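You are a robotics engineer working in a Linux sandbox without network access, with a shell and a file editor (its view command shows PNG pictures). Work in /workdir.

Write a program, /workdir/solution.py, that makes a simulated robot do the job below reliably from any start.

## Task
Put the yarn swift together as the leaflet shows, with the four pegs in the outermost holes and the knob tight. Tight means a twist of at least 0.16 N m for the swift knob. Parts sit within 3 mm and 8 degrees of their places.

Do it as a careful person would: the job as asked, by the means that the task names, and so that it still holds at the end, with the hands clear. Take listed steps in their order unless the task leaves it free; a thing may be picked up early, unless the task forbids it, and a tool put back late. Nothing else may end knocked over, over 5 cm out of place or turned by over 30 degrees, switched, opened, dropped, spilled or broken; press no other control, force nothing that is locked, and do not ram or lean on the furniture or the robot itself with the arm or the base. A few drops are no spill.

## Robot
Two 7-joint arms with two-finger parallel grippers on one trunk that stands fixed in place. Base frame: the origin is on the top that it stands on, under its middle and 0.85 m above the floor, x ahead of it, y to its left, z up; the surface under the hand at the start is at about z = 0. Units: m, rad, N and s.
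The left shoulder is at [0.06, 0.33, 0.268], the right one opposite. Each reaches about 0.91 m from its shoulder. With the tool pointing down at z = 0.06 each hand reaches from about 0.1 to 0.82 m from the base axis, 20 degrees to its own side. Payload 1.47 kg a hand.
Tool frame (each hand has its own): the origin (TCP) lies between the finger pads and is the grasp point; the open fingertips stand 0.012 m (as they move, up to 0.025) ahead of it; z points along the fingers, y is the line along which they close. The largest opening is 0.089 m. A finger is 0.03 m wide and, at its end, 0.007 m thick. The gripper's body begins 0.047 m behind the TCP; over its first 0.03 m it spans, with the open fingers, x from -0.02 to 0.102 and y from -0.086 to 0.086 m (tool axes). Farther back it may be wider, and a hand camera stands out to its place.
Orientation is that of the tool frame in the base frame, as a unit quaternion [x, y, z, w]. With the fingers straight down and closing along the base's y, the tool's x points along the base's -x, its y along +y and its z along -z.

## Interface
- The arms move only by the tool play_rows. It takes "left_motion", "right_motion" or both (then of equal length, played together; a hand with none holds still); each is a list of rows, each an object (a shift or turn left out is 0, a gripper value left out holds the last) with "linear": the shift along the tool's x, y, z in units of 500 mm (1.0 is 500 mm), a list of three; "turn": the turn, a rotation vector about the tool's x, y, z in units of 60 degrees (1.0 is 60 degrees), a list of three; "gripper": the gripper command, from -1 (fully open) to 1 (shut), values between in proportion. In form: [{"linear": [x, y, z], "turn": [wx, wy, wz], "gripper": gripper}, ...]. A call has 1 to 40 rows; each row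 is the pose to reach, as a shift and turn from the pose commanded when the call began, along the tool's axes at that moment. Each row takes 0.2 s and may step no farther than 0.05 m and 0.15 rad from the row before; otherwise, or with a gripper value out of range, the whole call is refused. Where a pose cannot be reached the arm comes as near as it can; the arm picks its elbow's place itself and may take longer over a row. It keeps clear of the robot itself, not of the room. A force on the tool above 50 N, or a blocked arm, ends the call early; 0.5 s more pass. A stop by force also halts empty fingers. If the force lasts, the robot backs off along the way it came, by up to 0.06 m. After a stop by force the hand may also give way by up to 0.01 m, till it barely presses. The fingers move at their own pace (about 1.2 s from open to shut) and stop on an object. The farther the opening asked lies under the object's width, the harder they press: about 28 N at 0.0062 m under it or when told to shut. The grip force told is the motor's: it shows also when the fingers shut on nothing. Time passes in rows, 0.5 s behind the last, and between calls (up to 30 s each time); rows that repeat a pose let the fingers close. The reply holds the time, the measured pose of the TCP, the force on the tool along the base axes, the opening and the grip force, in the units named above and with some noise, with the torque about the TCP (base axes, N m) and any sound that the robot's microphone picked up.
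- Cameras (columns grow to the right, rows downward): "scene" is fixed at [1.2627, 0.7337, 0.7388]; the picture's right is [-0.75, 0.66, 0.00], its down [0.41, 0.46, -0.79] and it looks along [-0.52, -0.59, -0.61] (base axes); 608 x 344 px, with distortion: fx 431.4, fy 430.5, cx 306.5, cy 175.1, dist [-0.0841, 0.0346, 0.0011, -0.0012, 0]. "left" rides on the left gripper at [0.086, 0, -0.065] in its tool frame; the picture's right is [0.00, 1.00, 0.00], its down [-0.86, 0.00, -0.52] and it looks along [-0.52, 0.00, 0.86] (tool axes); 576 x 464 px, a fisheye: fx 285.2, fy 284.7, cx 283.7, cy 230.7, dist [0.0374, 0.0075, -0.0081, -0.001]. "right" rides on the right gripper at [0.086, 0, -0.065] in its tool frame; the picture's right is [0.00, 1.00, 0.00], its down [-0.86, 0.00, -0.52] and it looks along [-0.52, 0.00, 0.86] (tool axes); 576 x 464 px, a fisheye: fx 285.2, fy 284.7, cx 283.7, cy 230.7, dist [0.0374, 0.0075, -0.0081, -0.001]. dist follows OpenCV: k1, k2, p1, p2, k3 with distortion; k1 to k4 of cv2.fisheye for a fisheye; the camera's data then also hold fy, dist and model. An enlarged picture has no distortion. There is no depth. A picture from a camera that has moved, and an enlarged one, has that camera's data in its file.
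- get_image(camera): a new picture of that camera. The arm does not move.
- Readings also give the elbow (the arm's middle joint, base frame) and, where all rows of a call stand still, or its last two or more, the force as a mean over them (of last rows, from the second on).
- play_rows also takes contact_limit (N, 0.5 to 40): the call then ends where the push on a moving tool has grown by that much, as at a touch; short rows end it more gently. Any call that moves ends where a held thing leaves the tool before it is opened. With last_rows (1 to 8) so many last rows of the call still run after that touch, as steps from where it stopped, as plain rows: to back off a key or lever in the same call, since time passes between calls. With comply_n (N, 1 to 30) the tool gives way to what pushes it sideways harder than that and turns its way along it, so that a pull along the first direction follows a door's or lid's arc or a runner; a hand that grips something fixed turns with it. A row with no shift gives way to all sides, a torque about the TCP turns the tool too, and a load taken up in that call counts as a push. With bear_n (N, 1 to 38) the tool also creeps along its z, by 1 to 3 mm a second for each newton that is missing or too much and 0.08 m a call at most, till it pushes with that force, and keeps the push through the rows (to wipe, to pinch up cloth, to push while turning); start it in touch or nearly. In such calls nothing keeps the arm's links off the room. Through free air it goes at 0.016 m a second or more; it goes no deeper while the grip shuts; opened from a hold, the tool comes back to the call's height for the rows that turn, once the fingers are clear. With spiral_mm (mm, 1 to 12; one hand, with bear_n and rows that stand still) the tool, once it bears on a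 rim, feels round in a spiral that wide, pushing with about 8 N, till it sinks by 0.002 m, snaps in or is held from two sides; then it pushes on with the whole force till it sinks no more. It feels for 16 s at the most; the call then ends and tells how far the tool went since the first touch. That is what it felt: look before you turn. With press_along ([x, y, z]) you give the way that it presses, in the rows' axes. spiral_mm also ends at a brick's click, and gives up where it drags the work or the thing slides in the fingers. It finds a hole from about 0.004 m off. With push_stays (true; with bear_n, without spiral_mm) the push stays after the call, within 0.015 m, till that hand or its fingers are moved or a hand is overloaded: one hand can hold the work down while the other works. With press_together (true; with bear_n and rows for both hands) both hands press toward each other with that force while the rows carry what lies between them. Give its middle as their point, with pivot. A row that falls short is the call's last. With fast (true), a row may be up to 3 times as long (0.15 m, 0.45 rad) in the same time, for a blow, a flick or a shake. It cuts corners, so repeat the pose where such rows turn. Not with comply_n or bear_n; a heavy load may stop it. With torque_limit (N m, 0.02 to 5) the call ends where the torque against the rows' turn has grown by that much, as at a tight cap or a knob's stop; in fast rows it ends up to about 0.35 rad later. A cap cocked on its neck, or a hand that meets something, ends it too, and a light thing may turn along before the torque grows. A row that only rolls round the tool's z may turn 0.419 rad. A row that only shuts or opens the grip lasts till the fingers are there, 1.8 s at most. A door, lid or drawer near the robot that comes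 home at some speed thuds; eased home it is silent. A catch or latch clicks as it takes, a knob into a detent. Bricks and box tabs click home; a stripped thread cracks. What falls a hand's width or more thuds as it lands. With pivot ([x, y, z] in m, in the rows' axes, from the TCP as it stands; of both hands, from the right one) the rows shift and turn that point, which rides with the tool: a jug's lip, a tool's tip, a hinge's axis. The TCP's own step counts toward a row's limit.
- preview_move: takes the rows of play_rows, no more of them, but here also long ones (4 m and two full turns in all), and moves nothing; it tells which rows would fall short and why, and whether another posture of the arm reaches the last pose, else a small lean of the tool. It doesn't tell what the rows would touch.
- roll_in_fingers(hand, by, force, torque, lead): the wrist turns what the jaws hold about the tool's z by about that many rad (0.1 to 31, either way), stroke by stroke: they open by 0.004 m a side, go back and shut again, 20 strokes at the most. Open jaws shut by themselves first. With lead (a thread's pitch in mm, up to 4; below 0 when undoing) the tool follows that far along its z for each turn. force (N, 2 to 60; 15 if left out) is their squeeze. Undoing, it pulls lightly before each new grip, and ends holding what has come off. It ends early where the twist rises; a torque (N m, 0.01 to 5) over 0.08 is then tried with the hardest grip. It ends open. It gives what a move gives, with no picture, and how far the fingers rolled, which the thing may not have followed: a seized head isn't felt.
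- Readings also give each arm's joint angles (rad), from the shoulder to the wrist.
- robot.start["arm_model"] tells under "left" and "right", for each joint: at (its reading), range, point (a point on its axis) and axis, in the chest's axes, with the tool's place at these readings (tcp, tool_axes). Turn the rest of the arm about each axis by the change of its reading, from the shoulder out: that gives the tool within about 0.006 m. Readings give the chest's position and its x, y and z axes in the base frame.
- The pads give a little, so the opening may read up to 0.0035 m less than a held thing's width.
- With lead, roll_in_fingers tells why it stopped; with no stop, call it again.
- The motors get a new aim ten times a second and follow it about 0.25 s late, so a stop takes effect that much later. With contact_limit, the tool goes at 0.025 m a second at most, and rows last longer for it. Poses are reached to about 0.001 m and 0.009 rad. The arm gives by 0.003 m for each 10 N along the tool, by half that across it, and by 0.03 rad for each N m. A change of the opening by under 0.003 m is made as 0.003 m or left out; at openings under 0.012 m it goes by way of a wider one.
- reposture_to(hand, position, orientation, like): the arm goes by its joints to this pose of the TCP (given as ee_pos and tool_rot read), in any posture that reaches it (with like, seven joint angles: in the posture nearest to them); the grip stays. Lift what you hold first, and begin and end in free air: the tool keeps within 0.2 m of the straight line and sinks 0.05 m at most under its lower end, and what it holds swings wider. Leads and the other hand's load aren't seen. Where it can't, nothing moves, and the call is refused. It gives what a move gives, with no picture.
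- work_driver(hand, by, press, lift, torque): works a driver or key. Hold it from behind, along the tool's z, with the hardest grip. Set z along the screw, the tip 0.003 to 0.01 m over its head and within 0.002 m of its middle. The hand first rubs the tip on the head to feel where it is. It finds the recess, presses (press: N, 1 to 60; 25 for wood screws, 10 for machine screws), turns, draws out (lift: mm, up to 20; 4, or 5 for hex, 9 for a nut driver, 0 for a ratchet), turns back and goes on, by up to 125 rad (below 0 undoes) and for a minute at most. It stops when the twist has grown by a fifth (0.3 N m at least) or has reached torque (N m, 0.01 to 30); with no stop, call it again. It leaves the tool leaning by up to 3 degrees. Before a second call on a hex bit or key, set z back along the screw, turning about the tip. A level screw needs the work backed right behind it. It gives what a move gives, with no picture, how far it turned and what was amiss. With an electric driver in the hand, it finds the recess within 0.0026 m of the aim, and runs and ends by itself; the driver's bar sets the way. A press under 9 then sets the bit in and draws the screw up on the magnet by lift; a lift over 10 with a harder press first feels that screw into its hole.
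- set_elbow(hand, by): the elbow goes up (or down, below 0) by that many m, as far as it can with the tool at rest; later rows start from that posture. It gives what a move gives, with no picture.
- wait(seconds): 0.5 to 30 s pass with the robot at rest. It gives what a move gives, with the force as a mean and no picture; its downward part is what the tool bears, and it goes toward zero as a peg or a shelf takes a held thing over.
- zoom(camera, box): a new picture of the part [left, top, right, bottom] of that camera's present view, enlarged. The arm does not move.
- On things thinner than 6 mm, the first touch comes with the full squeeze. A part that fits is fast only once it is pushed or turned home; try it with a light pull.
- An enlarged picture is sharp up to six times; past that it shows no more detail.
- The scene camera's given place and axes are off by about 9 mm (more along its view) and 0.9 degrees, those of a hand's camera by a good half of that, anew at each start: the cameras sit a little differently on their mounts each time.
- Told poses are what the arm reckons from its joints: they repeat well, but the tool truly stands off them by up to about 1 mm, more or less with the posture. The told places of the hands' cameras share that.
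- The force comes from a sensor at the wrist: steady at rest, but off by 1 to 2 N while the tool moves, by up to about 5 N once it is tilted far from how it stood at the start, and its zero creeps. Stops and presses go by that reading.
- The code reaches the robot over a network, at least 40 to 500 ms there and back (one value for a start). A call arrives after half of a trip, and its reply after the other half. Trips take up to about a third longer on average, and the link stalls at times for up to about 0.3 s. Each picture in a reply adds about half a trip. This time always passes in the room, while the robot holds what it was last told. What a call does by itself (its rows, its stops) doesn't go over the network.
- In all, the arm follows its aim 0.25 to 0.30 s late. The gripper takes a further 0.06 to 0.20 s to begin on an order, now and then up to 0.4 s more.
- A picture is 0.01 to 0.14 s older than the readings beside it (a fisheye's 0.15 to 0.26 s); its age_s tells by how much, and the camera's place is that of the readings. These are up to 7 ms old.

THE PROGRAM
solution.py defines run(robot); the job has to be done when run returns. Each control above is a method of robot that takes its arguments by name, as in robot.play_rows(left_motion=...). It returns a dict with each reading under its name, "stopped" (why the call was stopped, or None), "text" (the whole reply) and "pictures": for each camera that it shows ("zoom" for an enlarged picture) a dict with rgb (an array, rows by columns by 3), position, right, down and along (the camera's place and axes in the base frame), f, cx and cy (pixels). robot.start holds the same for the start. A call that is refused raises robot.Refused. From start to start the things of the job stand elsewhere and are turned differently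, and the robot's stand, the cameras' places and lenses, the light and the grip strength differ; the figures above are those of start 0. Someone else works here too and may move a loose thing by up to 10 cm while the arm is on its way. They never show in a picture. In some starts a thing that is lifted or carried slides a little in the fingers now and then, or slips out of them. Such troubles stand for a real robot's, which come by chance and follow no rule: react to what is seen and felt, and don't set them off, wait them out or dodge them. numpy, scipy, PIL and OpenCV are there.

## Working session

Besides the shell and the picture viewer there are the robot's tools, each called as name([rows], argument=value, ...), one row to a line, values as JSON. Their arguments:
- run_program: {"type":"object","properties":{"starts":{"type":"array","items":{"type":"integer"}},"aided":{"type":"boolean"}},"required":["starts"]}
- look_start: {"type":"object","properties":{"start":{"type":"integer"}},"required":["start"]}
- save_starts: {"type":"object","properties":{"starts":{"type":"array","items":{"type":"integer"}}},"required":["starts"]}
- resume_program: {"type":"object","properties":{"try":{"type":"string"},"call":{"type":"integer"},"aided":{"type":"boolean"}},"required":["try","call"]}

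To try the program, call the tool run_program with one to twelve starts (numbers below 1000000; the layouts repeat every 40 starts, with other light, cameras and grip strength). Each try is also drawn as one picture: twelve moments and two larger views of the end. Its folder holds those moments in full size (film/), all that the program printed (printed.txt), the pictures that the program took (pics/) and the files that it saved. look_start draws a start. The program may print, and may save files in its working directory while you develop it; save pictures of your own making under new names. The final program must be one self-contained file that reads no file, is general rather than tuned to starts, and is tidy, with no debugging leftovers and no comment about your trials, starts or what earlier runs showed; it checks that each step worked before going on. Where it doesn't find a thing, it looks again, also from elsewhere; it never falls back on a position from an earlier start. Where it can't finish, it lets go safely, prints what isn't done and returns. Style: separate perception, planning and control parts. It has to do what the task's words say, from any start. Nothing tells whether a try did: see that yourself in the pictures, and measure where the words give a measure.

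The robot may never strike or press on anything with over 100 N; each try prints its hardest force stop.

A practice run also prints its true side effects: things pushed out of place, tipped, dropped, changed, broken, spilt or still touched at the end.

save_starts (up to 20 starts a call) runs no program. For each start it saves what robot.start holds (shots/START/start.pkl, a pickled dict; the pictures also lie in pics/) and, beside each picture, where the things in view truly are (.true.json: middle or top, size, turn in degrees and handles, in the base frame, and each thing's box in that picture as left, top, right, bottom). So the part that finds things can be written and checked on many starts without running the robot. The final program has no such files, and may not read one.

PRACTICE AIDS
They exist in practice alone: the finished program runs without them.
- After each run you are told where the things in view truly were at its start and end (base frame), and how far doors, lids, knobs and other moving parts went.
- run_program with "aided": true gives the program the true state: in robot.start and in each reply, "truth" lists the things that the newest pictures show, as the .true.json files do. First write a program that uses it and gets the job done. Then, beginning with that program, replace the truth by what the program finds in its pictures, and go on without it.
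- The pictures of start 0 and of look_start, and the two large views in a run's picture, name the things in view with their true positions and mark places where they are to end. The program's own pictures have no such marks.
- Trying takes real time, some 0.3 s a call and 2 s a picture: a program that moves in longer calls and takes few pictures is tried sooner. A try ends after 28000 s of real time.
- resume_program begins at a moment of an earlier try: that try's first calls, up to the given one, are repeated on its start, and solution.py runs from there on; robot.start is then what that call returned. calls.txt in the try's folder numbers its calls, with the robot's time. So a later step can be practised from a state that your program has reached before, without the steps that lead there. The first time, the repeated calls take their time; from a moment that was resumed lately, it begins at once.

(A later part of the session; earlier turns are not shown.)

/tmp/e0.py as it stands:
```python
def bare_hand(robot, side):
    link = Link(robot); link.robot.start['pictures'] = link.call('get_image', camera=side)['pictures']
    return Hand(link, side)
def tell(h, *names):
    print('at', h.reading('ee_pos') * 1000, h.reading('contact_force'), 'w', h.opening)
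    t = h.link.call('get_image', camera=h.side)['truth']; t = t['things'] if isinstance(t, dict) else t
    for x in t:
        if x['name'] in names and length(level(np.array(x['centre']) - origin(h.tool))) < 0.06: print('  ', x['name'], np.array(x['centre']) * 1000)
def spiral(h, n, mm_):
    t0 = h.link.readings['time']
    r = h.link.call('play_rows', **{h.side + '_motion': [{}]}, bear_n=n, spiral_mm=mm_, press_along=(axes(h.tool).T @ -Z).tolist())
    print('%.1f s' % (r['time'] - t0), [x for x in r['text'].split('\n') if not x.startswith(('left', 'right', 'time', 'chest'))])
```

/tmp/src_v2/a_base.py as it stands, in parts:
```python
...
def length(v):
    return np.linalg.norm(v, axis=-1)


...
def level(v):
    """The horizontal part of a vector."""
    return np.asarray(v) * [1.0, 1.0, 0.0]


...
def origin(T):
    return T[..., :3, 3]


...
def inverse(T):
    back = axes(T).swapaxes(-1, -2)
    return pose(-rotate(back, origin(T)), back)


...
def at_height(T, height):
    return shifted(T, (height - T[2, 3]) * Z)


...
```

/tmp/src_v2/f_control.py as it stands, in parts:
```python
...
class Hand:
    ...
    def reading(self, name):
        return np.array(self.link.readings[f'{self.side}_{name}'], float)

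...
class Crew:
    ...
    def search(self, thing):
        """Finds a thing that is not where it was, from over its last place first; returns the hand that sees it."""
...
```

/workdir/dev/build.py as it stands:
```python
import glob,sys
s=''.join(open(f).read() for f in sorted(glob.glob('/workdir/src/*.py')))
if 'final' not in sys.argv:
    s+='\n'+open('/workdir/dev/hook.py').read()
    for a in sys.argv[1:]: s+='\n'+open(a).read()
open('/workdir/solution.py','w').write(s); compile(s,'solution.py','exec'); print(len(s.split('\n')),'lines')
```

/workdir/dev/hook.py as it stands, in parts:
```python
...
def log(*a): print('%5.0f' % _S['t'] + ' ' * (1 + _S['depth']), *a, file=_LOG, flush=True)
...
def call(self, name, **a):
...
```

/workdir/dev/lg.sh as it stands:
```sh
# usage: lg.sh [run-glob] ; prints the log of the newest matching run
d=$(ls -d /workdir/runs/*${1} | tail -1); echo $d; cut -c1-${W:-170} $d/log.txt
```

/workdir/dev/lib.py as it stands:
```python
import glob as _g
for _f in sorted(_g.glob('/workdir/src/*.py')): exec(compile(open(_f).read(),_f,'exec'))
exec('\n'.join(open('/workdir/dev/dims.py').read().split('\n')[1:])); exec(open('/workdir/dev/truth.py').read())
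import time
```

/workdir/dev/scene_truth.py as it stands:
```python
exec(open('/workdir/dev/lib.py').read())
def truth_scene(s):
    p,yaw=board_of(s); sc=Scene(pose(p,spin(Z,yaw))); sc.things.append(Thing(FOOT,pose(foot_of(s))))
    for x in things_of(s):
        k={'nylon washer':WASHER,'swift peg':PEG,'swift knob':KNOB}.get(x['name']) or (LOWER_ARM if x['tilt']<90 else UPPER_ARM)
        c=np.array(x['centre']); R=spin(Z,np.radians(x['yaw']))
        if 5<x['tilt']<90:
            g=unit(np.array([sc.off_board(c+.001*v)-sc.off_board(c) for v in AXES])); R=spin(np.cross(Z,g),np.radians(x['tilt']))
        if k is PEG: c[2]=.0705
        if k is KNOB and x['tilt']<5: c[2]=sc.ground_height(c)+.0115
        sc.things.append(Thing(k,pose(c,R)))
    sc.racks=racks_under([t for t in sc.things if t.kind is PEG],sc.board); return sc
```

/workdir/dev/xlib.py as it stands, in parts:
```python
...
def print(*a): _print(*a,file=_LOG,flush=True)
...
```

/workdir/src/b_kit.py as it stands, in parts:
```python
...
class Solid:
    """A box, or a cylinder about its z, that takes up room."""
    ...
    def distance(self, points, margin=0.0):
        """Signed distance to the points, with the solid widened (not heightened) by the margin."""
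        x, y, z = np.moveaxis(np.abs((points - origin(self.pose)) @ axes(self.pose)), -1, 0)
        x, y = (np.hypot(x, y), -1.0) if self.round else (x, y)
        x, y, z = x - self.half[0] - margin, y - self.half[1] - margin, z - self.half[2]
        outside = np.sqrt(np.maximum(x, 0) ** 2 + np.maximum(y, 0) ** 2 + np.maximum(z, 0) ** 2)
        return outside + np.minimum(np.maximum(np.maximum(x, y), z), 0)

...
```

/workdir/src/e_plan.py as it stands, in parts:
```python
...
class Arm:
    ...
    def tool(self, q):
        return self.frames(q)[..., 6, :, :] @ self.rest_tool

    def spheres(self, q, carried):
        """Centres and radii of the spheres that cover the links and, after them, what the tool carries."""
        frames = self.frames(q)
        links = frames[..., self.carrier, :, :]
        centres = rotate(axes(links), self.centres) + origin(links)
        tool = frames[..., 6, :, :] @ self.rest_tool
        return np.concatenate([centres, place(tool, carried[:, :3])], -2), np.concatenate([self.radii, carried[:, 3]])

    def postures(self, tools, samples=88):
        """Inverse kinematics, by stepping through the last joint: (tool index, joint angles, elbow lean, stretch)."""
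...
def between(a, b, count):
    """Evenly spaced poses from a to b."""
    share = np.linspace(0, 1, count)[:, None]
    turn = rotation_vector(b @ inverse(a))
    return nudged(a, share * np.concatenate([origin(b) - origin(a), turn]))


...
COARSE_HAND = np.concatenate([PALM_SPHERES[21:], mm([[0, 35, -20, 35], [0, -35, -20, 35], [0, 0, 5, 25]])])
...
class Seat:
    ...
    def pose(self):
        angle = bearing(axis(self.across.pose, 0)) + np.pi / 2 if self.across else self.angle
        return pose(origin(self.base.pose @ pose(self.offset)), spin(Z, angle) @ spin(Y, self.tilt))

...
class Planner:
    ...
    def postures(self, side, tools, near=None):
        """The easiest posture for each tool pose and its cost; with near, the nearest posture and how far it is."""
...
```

```bash
cd /workdir && for f in runs/018*/log.txt runs/019*/log.txt; do grep -B2 "measure_hold" $f | grep " sup " | awk -v r=${f:5:11} '{for(i=1;i<=NF;i++) if($i=="sup"){k=$(i-1); s=$(i+1)}; if (s<0.62 && k!="down" && !(r ~ /41|48/)) print r, $0}' | sed 's/  */ /g' | cut -c1-140; done | head -24; python3 dev/show.py 018_start2 $(grep -B1 measure_hold runs/018_start2/log.txt | grep "knob sup" | awk '{print substr($2,2)}' | head -4)
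```

```text
018_start0/ 215 f53 p41 washer sup 0.00 HIDDEN (534.2 128.2 13.8) yaw 0.0 tilt 0.0 d [0. 0. 0.] err [-0.8 0.2 -0.2]
018_start25 122 f105 p45 knob sup 0.57 (359.1 108.3 47.3) yaw -89.7 tilt 33.1 d [-0. -0.1 0.9] err [0.1 0.3 1.3]
018_start28 624 f134 p81 speg sup 0.52 (756.8 42.4 113.1) yaw -0.0 tilt 2.5 d [-2.5 3.9 3.1] err [-0.2 1.4 -8.9]
018_start4/ 457 f91 p69 washer sup 0.25 (179.2 -421.4 34.1) yaw 150.0 tilt 0.6 d [ 0.3 -0.1 0.3] err [ 1.2 -0.4 0.1]
018_start4/ 464 f92 p70 washer sup 0.35 (336.0 -239.7 130.3) yaw 172.5 tilt 0.3 d [ 7.4 -0.7 2.4] err [ 8. -0.7 1.3]
018_start4/ 550 f101 p77 knob sup 0.46 (380.7 -323.2 45.2) yaw 136.6 tilt 6.3 d [-2.8 4. -4.1] err [-2.3 3.8 -4.8]
018_start4/ 674 f278 p124 knob sup 0.56 (373.0 -342.1 47.5) yaw -155.4 tilt 6.5 d [-3.4 -0.4 -2. ] err [-1. 0.9 -3.5]
018_start4/ 680 f279 p125 knob sup 0.35 (326.3 -237.6 127.7) yaw -164.8 tilt 3.7 d [-3.9 -0.8 -5. ] err [-1.7 0.4 -6.3]
018_start4/ 714 f281 p127 knob sup 0.48 (331.1 -235.4 134.6) yaw -157.2 tilt 2.4 d [1.9 1.4 1.9] err [4.1 2.6 0.6]
019_start42 118 f51 p32 e notch up sup 0.60 (622.1 257.8 152.3) yaw 29.9 tilt 1.0 d [-0.2 0.2 -1.7] err [-0.9 -0.2 2.3]
019_start46 176 f49 p40 e notch up sup 0.55 (257.6 -266.0 153.2) yaw 112.9 tilt 0.1 d [ 0. 0.1 -0.1] err [ 0.6 -0. 0.2]
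019_start46 176 f50 p40 e notch up sup 0.55 (257.6 -265.9 153.1) yaw 112.9 tilt 0.1 d [-0. 0.2 -0.1] err [0.6 0.1 0.1]
019_start49 250 f129 p56 knob sup 0.60 (336.4 178.4 49.9) yaw -35.2 tilt 0.3 d [-0.1 0. 0.2] err [-0.6 0.4 -0.1]
019_start65 490 f101 p62 peg sup 0.46 (874.9 187.6 88.0) yaw 165.1 tilt 0.9 d [-0.9 -0. 0.1] err [ -0.1 0.6 -13. ]
```

```bash
cd /workdir && W=150 sh dev/lg.sh 019_start65 | sed 's/stopped in row.*changed/STOP/' | awk '$1>=470 && $1<=522' | grep -v "line_up\|route\|repo" | head -24; grep -h " speg sup" runs/019*/log.txt | awk '{print $NF+0}' | sed 's/]//' | awk '{b=int($1/2)*2; if ($1>-20 && $1<20) c[b]++} END{for(x in c) print x":"c[x]}' | sort -n | tr '\n' ' '
```

```text
  471     pick -> l (870 190 99) yaw -195 lean 35 cost 4.4 q [-0.24  0.9   0.57  1.29 -0.65  0.49  0.24]
  474      f99 p60 speg sup 0.97 (876.0 187.6 57.8) yaw 0.0 tilt 0.0 d [-0.2 -0.4  0. ] err [  1.    0.6 -13.2]
  486     . play l [0.87, 0.1891, 0.0997] F [0.2, 0.0, 0.5] w 0.0296   
  486     f100 p61 speg sup 0.43 (874.7 187.5 57.8) yaw 0.0 tilt 0.4 d [-1.3 -0.1  0. ] err [ -0.3   0.5 -13.2]
  490      f101 p62 peg sup 0.46 (874.9 187.6 88.0) yaw 165.1 tilt 0.9 d [-0.9 -0.   0.1] err [ -0.1   0.6 -13. ]
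  490      f102 p62 peg sup 0.63 (872.7 188.8 92.9) yaw 165.1 tilt 2.6 d [-3.1  1.2  5. ] err [-2.3  1.8 -8.1]
  490    measure_hold -> hold [-18.78  -0.38  31.97] pitch 32.4
  490    put -> l (805 276 162) yaw -195 lean 32 cost 1.4 q [-0.39  0.73  0.59  1.43 -0.46  0.54  0.03]
  490    lookout -> [-24.15   6.48  31.  ]
  495      f103 p63 peg sup 0.73 (783.0 281.8 155.5) yaw 164.6 tilt 0.3 d [-0.1 -0.   0.2] err [-3.   1.8 -7.5]
  495      f104 p63 peg sup 0.92 (784.9 281.1 161.1) yaw 164.6 tilt 1.8 d [ 1.8 -0.7  5.9] err [-1.1  1.1 -1.9]
  495    measure_hold -> hold [-13.97  -0.25  28.08] pitch 34.4
  495     f105 p64 e notch up sup 0.98 (650.2 187.7 74.0) yaw -150.3 tilt 0.1 d [ 0.2  0.1 -0.1] err [ 0.2 -0.3  0. ]
  495     f106 p65 e notch up sup 0.99 (649.7 187.7 74.1) yaw -150.4 tilt 0.1 d [-0.6 -0.   0.1] err [-0.3 -0.3  0.1]
  513      . play l [0.8012, 0.2785, 0.1571] F [0.1, 0.2, 0.3] w 0.0168   
  513    lower -> short 0.6
  516     f107 p66 speg sup 1.00 (806.3 276.7 119.9) yaw 164.6 tilt 0.6 d [ 0.2  0.1 -4. ] err [ 0.3 -0.3 -3.1]
  516     f108 p66 speg sup 0.98 (806.3 276.8 120.3) yaw 164.6 tilt 0.6 d [  0.2   0.2 -12.6] err [ 0.3 -0.2 -2.7]
  516     f109 p66 speg sup 0.32 (807.7 276.1 143.6) yaw 164.6 tilt 1.8 d [ 1.6 -0.5  1.7] err [ 1.7 -0.9 20.6]
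  516   find_on_seat -> True True [ 0.23  0.09 -3.97]
  516  pick -> l (801 187 112) yaw -180 lean 24 cost 4.1 q [-0.19  0.75  0.58  1.37 -0.67  0.78  0.59]
  516  install === peg (805.2 187.2 70.5) yaw 0.0 tilt 0.0
  516   pick -> l (801 187 112) yaw -180 lean 24 cost 4.1 q [-0.19  0.75  0.58  1.37 -0.67  0.78  0.59]
  516     pick -> l (801 187 112) yaw -180 lean 24 cost 4.1 q [-0.19  0.75  0.58  1.37 -0.67  0.78  0.59]
-14:6 -12:10 -10:5 -8:2 -6:10 -4:9 -2:26 0:325 2:10 4:1 10:1 12:6 14:3 16:13 18:5 
```

```bash
cd /workdir && for r in 43 46; do grep -B7 -m3 "did not get there" runs/019_start$r/log.txt | grep -v " sup \|line_up" | sed 's/  */ /g' | cut -c1-260 | uniq | head -17; done; python3 - <<'E'
import pickle
st=pickle.load(open('/workdir/shots/0/start.pkl','rb')); print(st['arm_model']['left']['range'])
E
```

```text
 112 measure_hold -> hold [ 0.23 -0.08 15.83] pitch -0.0
 112 put -> l (328 -238 91) yaw -247 lean -0 cost 2.4 q [ 0.83 0.64 0.41 1.41 -0.27 1.15 0.1 ]
 112 lookout -> [69.29 28.71 78. ]
 112 route -> cost 8.3 z 0.36/0.36 to (397 -209 169) yaw -247 lean -0
 112 parking -> r (225 -616 370) yaw 90 lean 0 cost 1.8 q [-0.37 -0.57 -0.47 2.09 -0.25 1.58 0.79]
 112 route -> cost 0.0 z 0.37/0.37 to (225 -616 370) yaw 90 lean 0
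 116 . repo r [0.2258, -0.6157, 0.3696] F [0.2, 0.1, 0.0] w 0.0887 dq 0.02 
 118 put !! Trouble the hand did not get there: None
 126 pick -> l (164 -209 35) yaw -45 lean 0 cost 11.1 q [ 0.83 0.48 0.62 1.87 -0.35 0.9 -2.31]
 126 route -> cost 3.9 z 0.36/0.36 to (164 -209 105) yaw -45 lean 0
 126 parking -> r (225 -616 370) yaw 90 lean 0 cost 1.8 q [-0.37 -0.57 -0.47 2.09 -0.25 1.58 0.79]
 126 route -> cost 0.0 z 0.37/0.37 to (225 -616 370) yaw 90 lean 0
 130 . repo r [0.2256, -0.6152, 0.3701] F [0.1, 0.1, -0.2] w 0.0887 dq 0.02 
 134 . repo l [0.1645, -0.2092, 0.3599] F [0.0, -0.2, 0.0] w 0.0883 dq 0.05 
 136 hover !! Trouble the hand did not get there: None
 136 take !! Trouble the hand did not get there: None
--
 139 . repo l [0.1945, -0.1887, 0.2285] F [0.8, 0.7, -2.2] w 0.0883 dq 0.01 
 140 search -> (189.9 -235.1 19.5) yaw 134.8 tilt 0.0
 140 pick -> l (190 -235 35) yaw -225 lean 0 cost 11.4 q [ 0.86 0.58 0.58 1.72 -0.37 0.96 0.79]
 140 route -> cost 3.0 z 0.30/0.30 to (190 -235 105) yaw -225 lean 0
 146 . repo l [0.1905, -0.2355, 0.3004] F [0.1, -0.3, -0.5] w 0.0883 dq 0.01 
 148 hover !! Trouble the hand did not get there: None
[[-3.05433, 3.05433], [-2.02458, 2.05949], [-3.05433, 3.05433], [-0.05236, 3.15905], [-3.05433, 3.05433], [-1.65806, 3.10669], [-3.05433, 3.05433]]
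```

```bash
cd /workdir && awk '$2>=129 && $2<=138' runs/019_start43/calls.txt; cat > /tmp/e1.py <<'E'
def _run(robot):
    h = bare_hand(robot, 'left'); print(h.reading('ee_pos'), h.joints, robot.start['right_joint angles'])
    T = inverse(h.tool) @ between(h.tool, at_height(h.tool, 0.105), 10)[1:]
    rows = [{'linear': (origin(t) / 0.5).tolist()} for t in T]
    print(h.link.call('preview_move', left_motion=rows)['text'][:700])
    r = h.link.call('play_rows', left_motion=rows); print(r['text'][:900])
E
python3 dev/build.py /tmp/e0.py /tmp/e1.py
```

```text
94 129.6 s play_rows
95 130.6 s wait
2241 lines
```

```bash
cd /workdir && sed -n 80,100p runs/019_start43/calls.txt | tr '\n' ';'; grep -n "did not get there" runs/019_start43/log.txt runs/019_start46/log.txt | cut -c1-100; sed -n 94,112p runs/019_start46/calls.txt | tr '\n' ';'
```

```text
80 112.5 s wait;81 112.6 s zoom;82 115.8 s reposture_to;83 117.0 s play_rows;84 117.8 s play_rows;85 119.4 s play_rows;86 120.5 s wait;87 120.5 s zoom;88 120.8 s zoom;89 122.1 s play_rows;90 123.1 s play_rows;91 124.7 s play_rows;92 126.4 s play_rows;93 128.0 s play_rows;94 129.6 s play_rows;95 130.6 s wait;96 139.1 s play_rows;97 140.3 s play_rows;98 142.2 s play_rows;99 143.3 s wait;100 143.4 s zoom;runs/019_start43/log.txt:206:  118   put !! Trouble the hand did not get there: None
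runs/019_start46/log.txt:89:  136    hover !! Trouble the hand did not get there: None
runs/019_start46/log.txt:90:  136   take !! Trouble the hand did not get there: None
runs/019_start46/log.txt:100:  148    hover !! Trouble the hand did not get there: None
runs/019_start46/log.txt:101:  148   take !! Trouble the hand did not get there: None
94 165.4 s play_rows;95 165.7 s zoom;96 167.5 s play_rows;97 168.9 s play_rows;98 170.2 s wait;99 170.4 s zoom;100 172.6 s play_rows;101 174.1 s reposture_to;102 175.3 s play_rows;103 176.5 s wait;104 176.8 s zoom;105 177.3 s zoom;106 178.9 s play_rows;107 180.1 s play_rows;108 181.9 s play_rows;109 183.7 s play_rows;110 185.0 s wait;111 193.8 s play_rows;112 195.2 s play_rows;
```

```bash
cd /workdir && awk '$2>=129 && $2<=138' runs/019_start46/calls.txt
```

```text
74 130.4 s reposture_to
75 132.2 s play_rows
76 134.0 s reposture_to
77 135.0 s play_rows
78 136.0 s play_rows
```

resume_program(try="019_start46", call=76, aided=true)

```text
start 46: the program ran to its end; ended at 136 s after 3 calls; force stops 0; side effects: none; picture: runs/023_start46/film.png
truly, at the start (base frame, m): swift arm middle [0.19, -0.235, 0.019], turned -45.0 degrees; swift arm middle [0.29, -0.417, 0.019], turned -45.0 degrees; nylon washer middle [0.281, -0.15, 0.014], turned -45.0 degrees; nylon washer middle [0.461, -0.286, 0.014], turned 121.0 degrees; swift peg middle [0.168, -0.079, 0.071], turned -45.0 degrees; swift peg middle [0.218, -0.129, 0.071], turned -45.0 degrees; swift peg middle [0.437, -0.348, 0.071], turned -45.0 degrees; swift peg middle [0.486, -0.397, 0.071], turned -45.0 degrees; swift knob middle [0.419, -0.462, 0.021], turned 102.0 degrees; swift foot middle [0.327, -0.238, 0.058], turned -45.0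 degrees; swift kit board middle [0.288, -0.277, 0.016], turned -45.0 degrees; yarn swift leaflet middle [0.442, 0.256, 0.133], turned -47.0 degrees; eyelet press lever middle [0.76, -0.485, 0.299], turned to -0.0 degrees (shut 0.0, open 50.0); parcel scale tare button middle [0.643, -0.057, 0.019], slid to -0.0 (shut 0.0, open 0.002); parcel scale middle [0.665, 0.042, 0.009], turned -45.0 degrees; label printer power switch middle [0.742, -0.12, 0.073], turned to -7.0 degrees (shut -7.0, open 7.0)
truly, at the end (base frame, m): swift arm middle [0.19, -0.234, 0.019], turned -45.0 degrees; swift arm middle [0.29, -0.417, 0.019], turned -45.0 degrees; nylon washer middle [0.327, -0.238, 0.059], turned -8.0 degrees; nylon washer middle [0.461, -0.286, 0.014], turned 121.0 degrees; swift peg middle [0.168, -0.079, 0.071], turned -45.0 degrees; swift peg middle [0.218, -0.129, 0.071], turned -45.0 degrees; swift peg middle [0.437, -0.348, 0.071], turned -45.0 degrees; swift peg middle [0.486, -0.397, 0.071], turned -45.0 degrees; swift knob middle [0.419, -0.462, 0.021], turned 102.0 degrees; swift foot middle [0.327, -0.238, 0.058], turned -45.0 degrees; swift kit board middle [0.288, -0.277, 0.016], turned -45.0 degrees
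truly, parts that move: eyelet press lever turns from 0 (shut) to 50 (open) degrees: -0 at the start, -0 to -0 on the way, -0 at the end; parcel scale tare button slides from 0 (shut) to 2 (open) mm: -0 at the start, -0 to -0 on the way, -0 at the end; label printer power switch turns from -7 (shut) to 7 (open) degrees: -7 at the start, -7 to -7 on the way, -7 at the end; work table second drawer slides from 0 (shut) to 296 (open) mm: 0 at the start, 0 to 0 on the way, 0 at the end; work table third drawer slides from 0 (shut) to 296 (open) mm: 0 at the start, 0 to 0 on the way, 0 at the end
[ 0.16 -0.21  0.36] [ 1.21  0.28  0.22  1.32 -0.06  1.55 -2.51] [-0.347, -0.574, -0.485, 2.08, -0.255, 1.583, 0.805]
left hand would fall short: row 1, 2, 3, 4, 5, 6, 7, 8, 9 (row 1: the arm would meet the other arm; short by 0.006 m and 0.0 rad; no clear posture reaches the last pose from here; it does with the tool turned by [-0.192, 0.192, 0.0] rad about the base axes)
time: 135.7
left_ee_pos: [0.1644, -0.2099, 0.3378]
left_tool_rot: [0.384, 0.924, 0.001, 0.0]
left_contact_force: [-0.2, -0.1, -0.2]
left_moment: [0.01, -0.04, 0.0]
left_width: 0.0883
left_grip_force: 0.1
left_joint angles: [1.199, 0.265, 0.222, 1.398, -0.059, 1.485, -2.51]
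left_elbow: [0.095, 0.2081, 0.537]
left hand out of reach, approached as far as the arm can: row 1 (row 1: the arm would meet the other arm; short by 0.006 m and 0.0 rad)
right_ee_pos: [0.2259, -0.6155, 0.3701]
right_tool_rot: [-0.707, 0.708, 0.002, 0.001]
right_contact_force: [0.2, 0.4, -0.2]
right_moment: [-0.06, 0.04, 0.0]
right_width: 0.0887
right_grip_force: 0.0
right_joint angles: [-0.347, -0.572, -0.485, 2.08, -0.255, 1.583, 0.805]
right_elbow: [-0.061, -0.312, 0.539]
left joints allow a turn about the tool's z of: [0.0, -0.698]
chest position: [-0.0, -0.0, 0.268]
chest axes: [[1.0, 0.0, 0.0], [0.0, 1.0, 0.0], [
```

```bash
cd /workdir && grep -h "pick ->" runs/019_start43/log.txt runs/019_start46/log.txt runs/019_start52/log.txt runs/018_start4/log.txt runs/017_start3/log.txt | grep "(1[5-9][0-9] -2\|(20[0-9] -2" | sed 's/  */ /g' | uniq; cat > /tmp/t35.py <<'E'
import pickle
exec(open('/workdir/dev/scene_truth.py').read())
st=pickle.load(open('/workdir/shots/6/start.pkl','rb')); P=Planner(st,truth_scene(6)); L,R=P.arms['left'],P.arms['right']
qr=np.array([-0.347, -0.572, -0.485, 2.08, -0.255, 1.583, 0.805]); cr,rr=R.spheres(qr,COARSE_HAND)
for q in ([1.199, 0.265, 0.222, 1.398, -0.059, 1.485, -2.51],[1.21,0.28,0.22,1.32,-0.06,1.55,-2.51],[0.83,0.48,0.62,1.87,-0.35,0.9,-2.31],[0.86,0.58,0.58,1.72,-0.37,0.96,0.79]):
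    c,r=L.spheres(np.array(q),COARSE_HAND); D=length(c[:,None]-cr[None])-r[:,None]-rr; i,j=np.unravel_index(D.argmin(),D.shape)
    cyl=Solid(pose(level(R.shoulder)+0.25*Z),np.array([.085,.085,.25]),True).distance(c)-r
    print(origin(L.tool(np.array(q))).round(3),'gap %.3f'%D.min(),i,j,c[i].round(3),cr[j].round(3),'cyl %.3f'%cyl.min())
E
python3 /tmp/t35.py
```

```text
 76 pick -> l (190 -235 35) yaw -45 lean 0 cost 11.0 q [ 0.93 0.55 0.49 1.73 -0.31 0.94 -2.38]
 79 pick -> l (190 -236 35) yaw -45 lean 0 cost 11.2 q [ 0.93 0.55 0.49 1.72 -0.31 0.94 -2.38]
 126 pick -> l (164 -209 35) yaw -45 lean 0 cost 11.1 q [ 0.83 0.48 0.62 1.87 -0.35 0.9 -2.31]
 140 pick -> l (190 -235 35) yaw -225 lean 0 cost 11.4 q [ 0.86 0.58 0.58 1.72 -0.37 0.96 0.79]
 152 pick -> l (191 -235 35) yaw -225 lean 0 cost 12.4 q [ 1.28 0.5 0.08 1.73 -0.05 0.91 0.59]
 78 pick -> l (190 -235 34) yaw -225 lean 0 cost 11.0 q [ 0.86 0.57 0.57 1.72 -0.37 0.96 0.79]
 259 pick -> l (190 -236 35) yaw -225 lean 0 cost 10.8 q [ 0.86 0.58 0.58 1.72 -0.37 0.96 0.79]
 308 pick -> l (192 -236 35) yaw -225 lean 0 cost 10.8 q [ 0.86 0.58 0.58 1.71 -0.37 0.96 0.79]
 341 pick -> l (191 -234 35) yaw -225 lean 0 cost 10.7 q [ 0.84 0.58 0.59 1.72 -0.38 0.96 0.79]
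 99 pick -> l (188 -236 34) yaw -225 lean 0 cost 11.3 q [ 0.87 0.57 0.57 1.72 -0.37 0.95 0.79]
[ 0.16 -0.21  0.34] gap 0.005 34 1 [ 0.14 -0.23  0.36] [ 0.04 -0.24  0.34] cyl 0.004
[ 0.16 -0.21  0.36] gap 0.008 34 1 [ 0.14 -0.23  0.38] [ 0.04 -0.24  0.34] cyl 0.002
[ 0.16 -0.21  0.11] gap -0.015 14 0 [ 0.16 -0.21  0.26] [ 0.09 -0.26  0.27] cyl 0.004
[ 0.19 -0.23  0.1 ] gap -0.006 23 0 [ 0.19 -0.24  0.27] [ 0.09 -0.26  0.27] cyl 0.005
```

```bash
cd /workdir && for f in runs/019*/log.txt; do awk -v r=${f:14:2} '/install ===|search [a-z]|check_swift|put_back|tighten/{ctx=$2" "$3" "$4} /route -> cost/{ if ($5>9) print r, ctx, "|", $0}' $f; done | sed 's/  */ /g; s/route -> //' | cut -c1-110 | head -40
```

```text
42 install === washer | 986 cost 114.0 z 0.06/0.30 to (652 187 151) yaw 30 lean -22
42 install === washer | 988 cost 114.8 z 0.06/0.30 to (652 187 151) yaw 30 lean -22
42 put_back | 1012 cost 11.3 z 0.17/0.17 to (396 101 63) yaw -63 lean 4
43 install === peg | 661 cost 11.6 z 0.25/0.25 to (178 -105 169) yaw -30 lean -35
44 | 46 cost 32.7 z 0.27/0.27 to (-161 -219 272) yaw 30 lean 0
44 | 57 cost 33.1 z 0.27/0.27 to (-56 -570 272) yaw -60 lean 0
44 | 57 cost 29.2 z 0.27/0.22 to (371 -395 218) yaw -90 lean 15
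44 install === arm | 395 cost 21.6 z 0.36/0.36 to (254 -224 170) yaw -98 lean -15
44 search knob | 646 cost 36.7 z 0.30/0.30 to (-35 -182 253) yaw -30 lean 0
46 install === arm | 220 cost 11.8 z 0.25/0.25 to (361 -306 169) yaw -158 lean -15
46 install === peg | 720 cost 11.6 z 0.25/0.25 to (178 -105 169) yaw -30 lean -35
52 install === arm | 167 cost 12.4 z 0.36/0.36 to (399 -263 169) yaw -113 lean -15
65 install === knob | 241 cost 9.2 z 0.06/0.36 to (648 187 148) yaw 15 lean -23
```

```bash
cd /workdir && grep -h "pick ->" runs/019_start42/log.txt | tail -2 | head -1; awk '$1>=215 && $1<=242' runs/019_start65/log.txt | grep "pick ->\|put ->" | uniq; cat > /tmp/t36.py <<'E'
import pickle
exec(open('/workdir/dev/scene_truth.py').read()); np.set_printoptions(precision=2,suppress=True,linewidth=200)
import re,subprocess
st=pickle.load(open('/workdir/shots/2/start.pkl','rb')); P=Planner(st,truth_scene(2)); L=P.arms['left']
for run,lo,hi in (('42',950,986),('65',215,241)):
    l=[x for x in open(f'/workdir/runs/019_start{run}/log.txt') if 'pick ->' in x and lo<=int(x.split()[0])<=hi][-1]
    q=np.array(re.search(r'q \[(.*)\]',l)[1].split(),float); T=L.tool(q); T=at_height(T,0.06); print(run,q,origin(T))
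    for h in (0.06,0.1,0.17,0.25,0.3):
        i,Q,lean,_=L.postures(at_height(T,h)[None]); k=np.argsort(np.abs(Q-q).max(1))[:1]; print('  ',h,len(Q),Q[k],lean[k])
E
python3 /tmp/t36.py
```

```text
  952   pick -> l (394 101 32) yaw -64 lean 6 cost 6.8 q [-0.7   0.23  1.49  2.41 -0.71  0.88 -2.94]
  215   pick -> l (357 98 32) yaw -68 lean 13 cost 4.9 q [-0.56  0.37  1.48  2.36 -0.77  1.09 -2.87]
  215     pick -> l (357 98 32) yaw -68 lean 13 cost 4.9 q [-0.56  0.37  1.48  2.36 -0.77  1.09 -2.87]
  241    put -> l (648 187 129) yaw 15 lean -23 cost 1.9 q [-0.51  0.5   0.9   1.91 -0.93  0.74 -1.97]
42 [-0.7   0.23  1.49  2.41 -0.71  0.88 -2.94] [0.38 0.09 0.06]
   0.06 37 [[-0.43  0.35  1.2   2.41 -0.89  0.85 -2.8 ]] [0.33]
   0.1 44 [[-0.69  0.23  1.48  2.41 -0.72  0.88 -2.94]] [0.24]
   0.17 33 [[-0.93  0.51  1.85  2.31 -0.84  1.23 -2.87]] [0.54]
   0.25 25 [[ 1.63  0.5  -1.13  1.64 -2.98 -1.23 -0.59]] [-0.5]
   0.3 22 [[ 1.6   0.47 -1.12  1.51 -3.01 -1.36 -0.59]] [-0.49]
65 [-0.56  0.37  1.48  2.36 -0.77  1.09 -2.87] [0.35 0.07 0.06]
   0.06 36 [[-0.42  0.54  1.33  2.36 -0.96  1.1  -2.73]] [0.52]
   0.1 42 [[-0.56  0.38  1.48  2.36 -0.78  1.09 -2.87]] [0.39]
   0.17 35 [[-0.78  0.52  1.81  2.27 -0.79  1.36 -2.87]] [0.56]
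   0.25 23 [[ 2.15 -0.44 -1.07  2.14 -0.64  1.5  -3.  ]] [0.47]
   0.3 18 [[ 2.2  -0.49 -1.04  2.02 -0.65  1.66 -3.  ]] [0.55]
```

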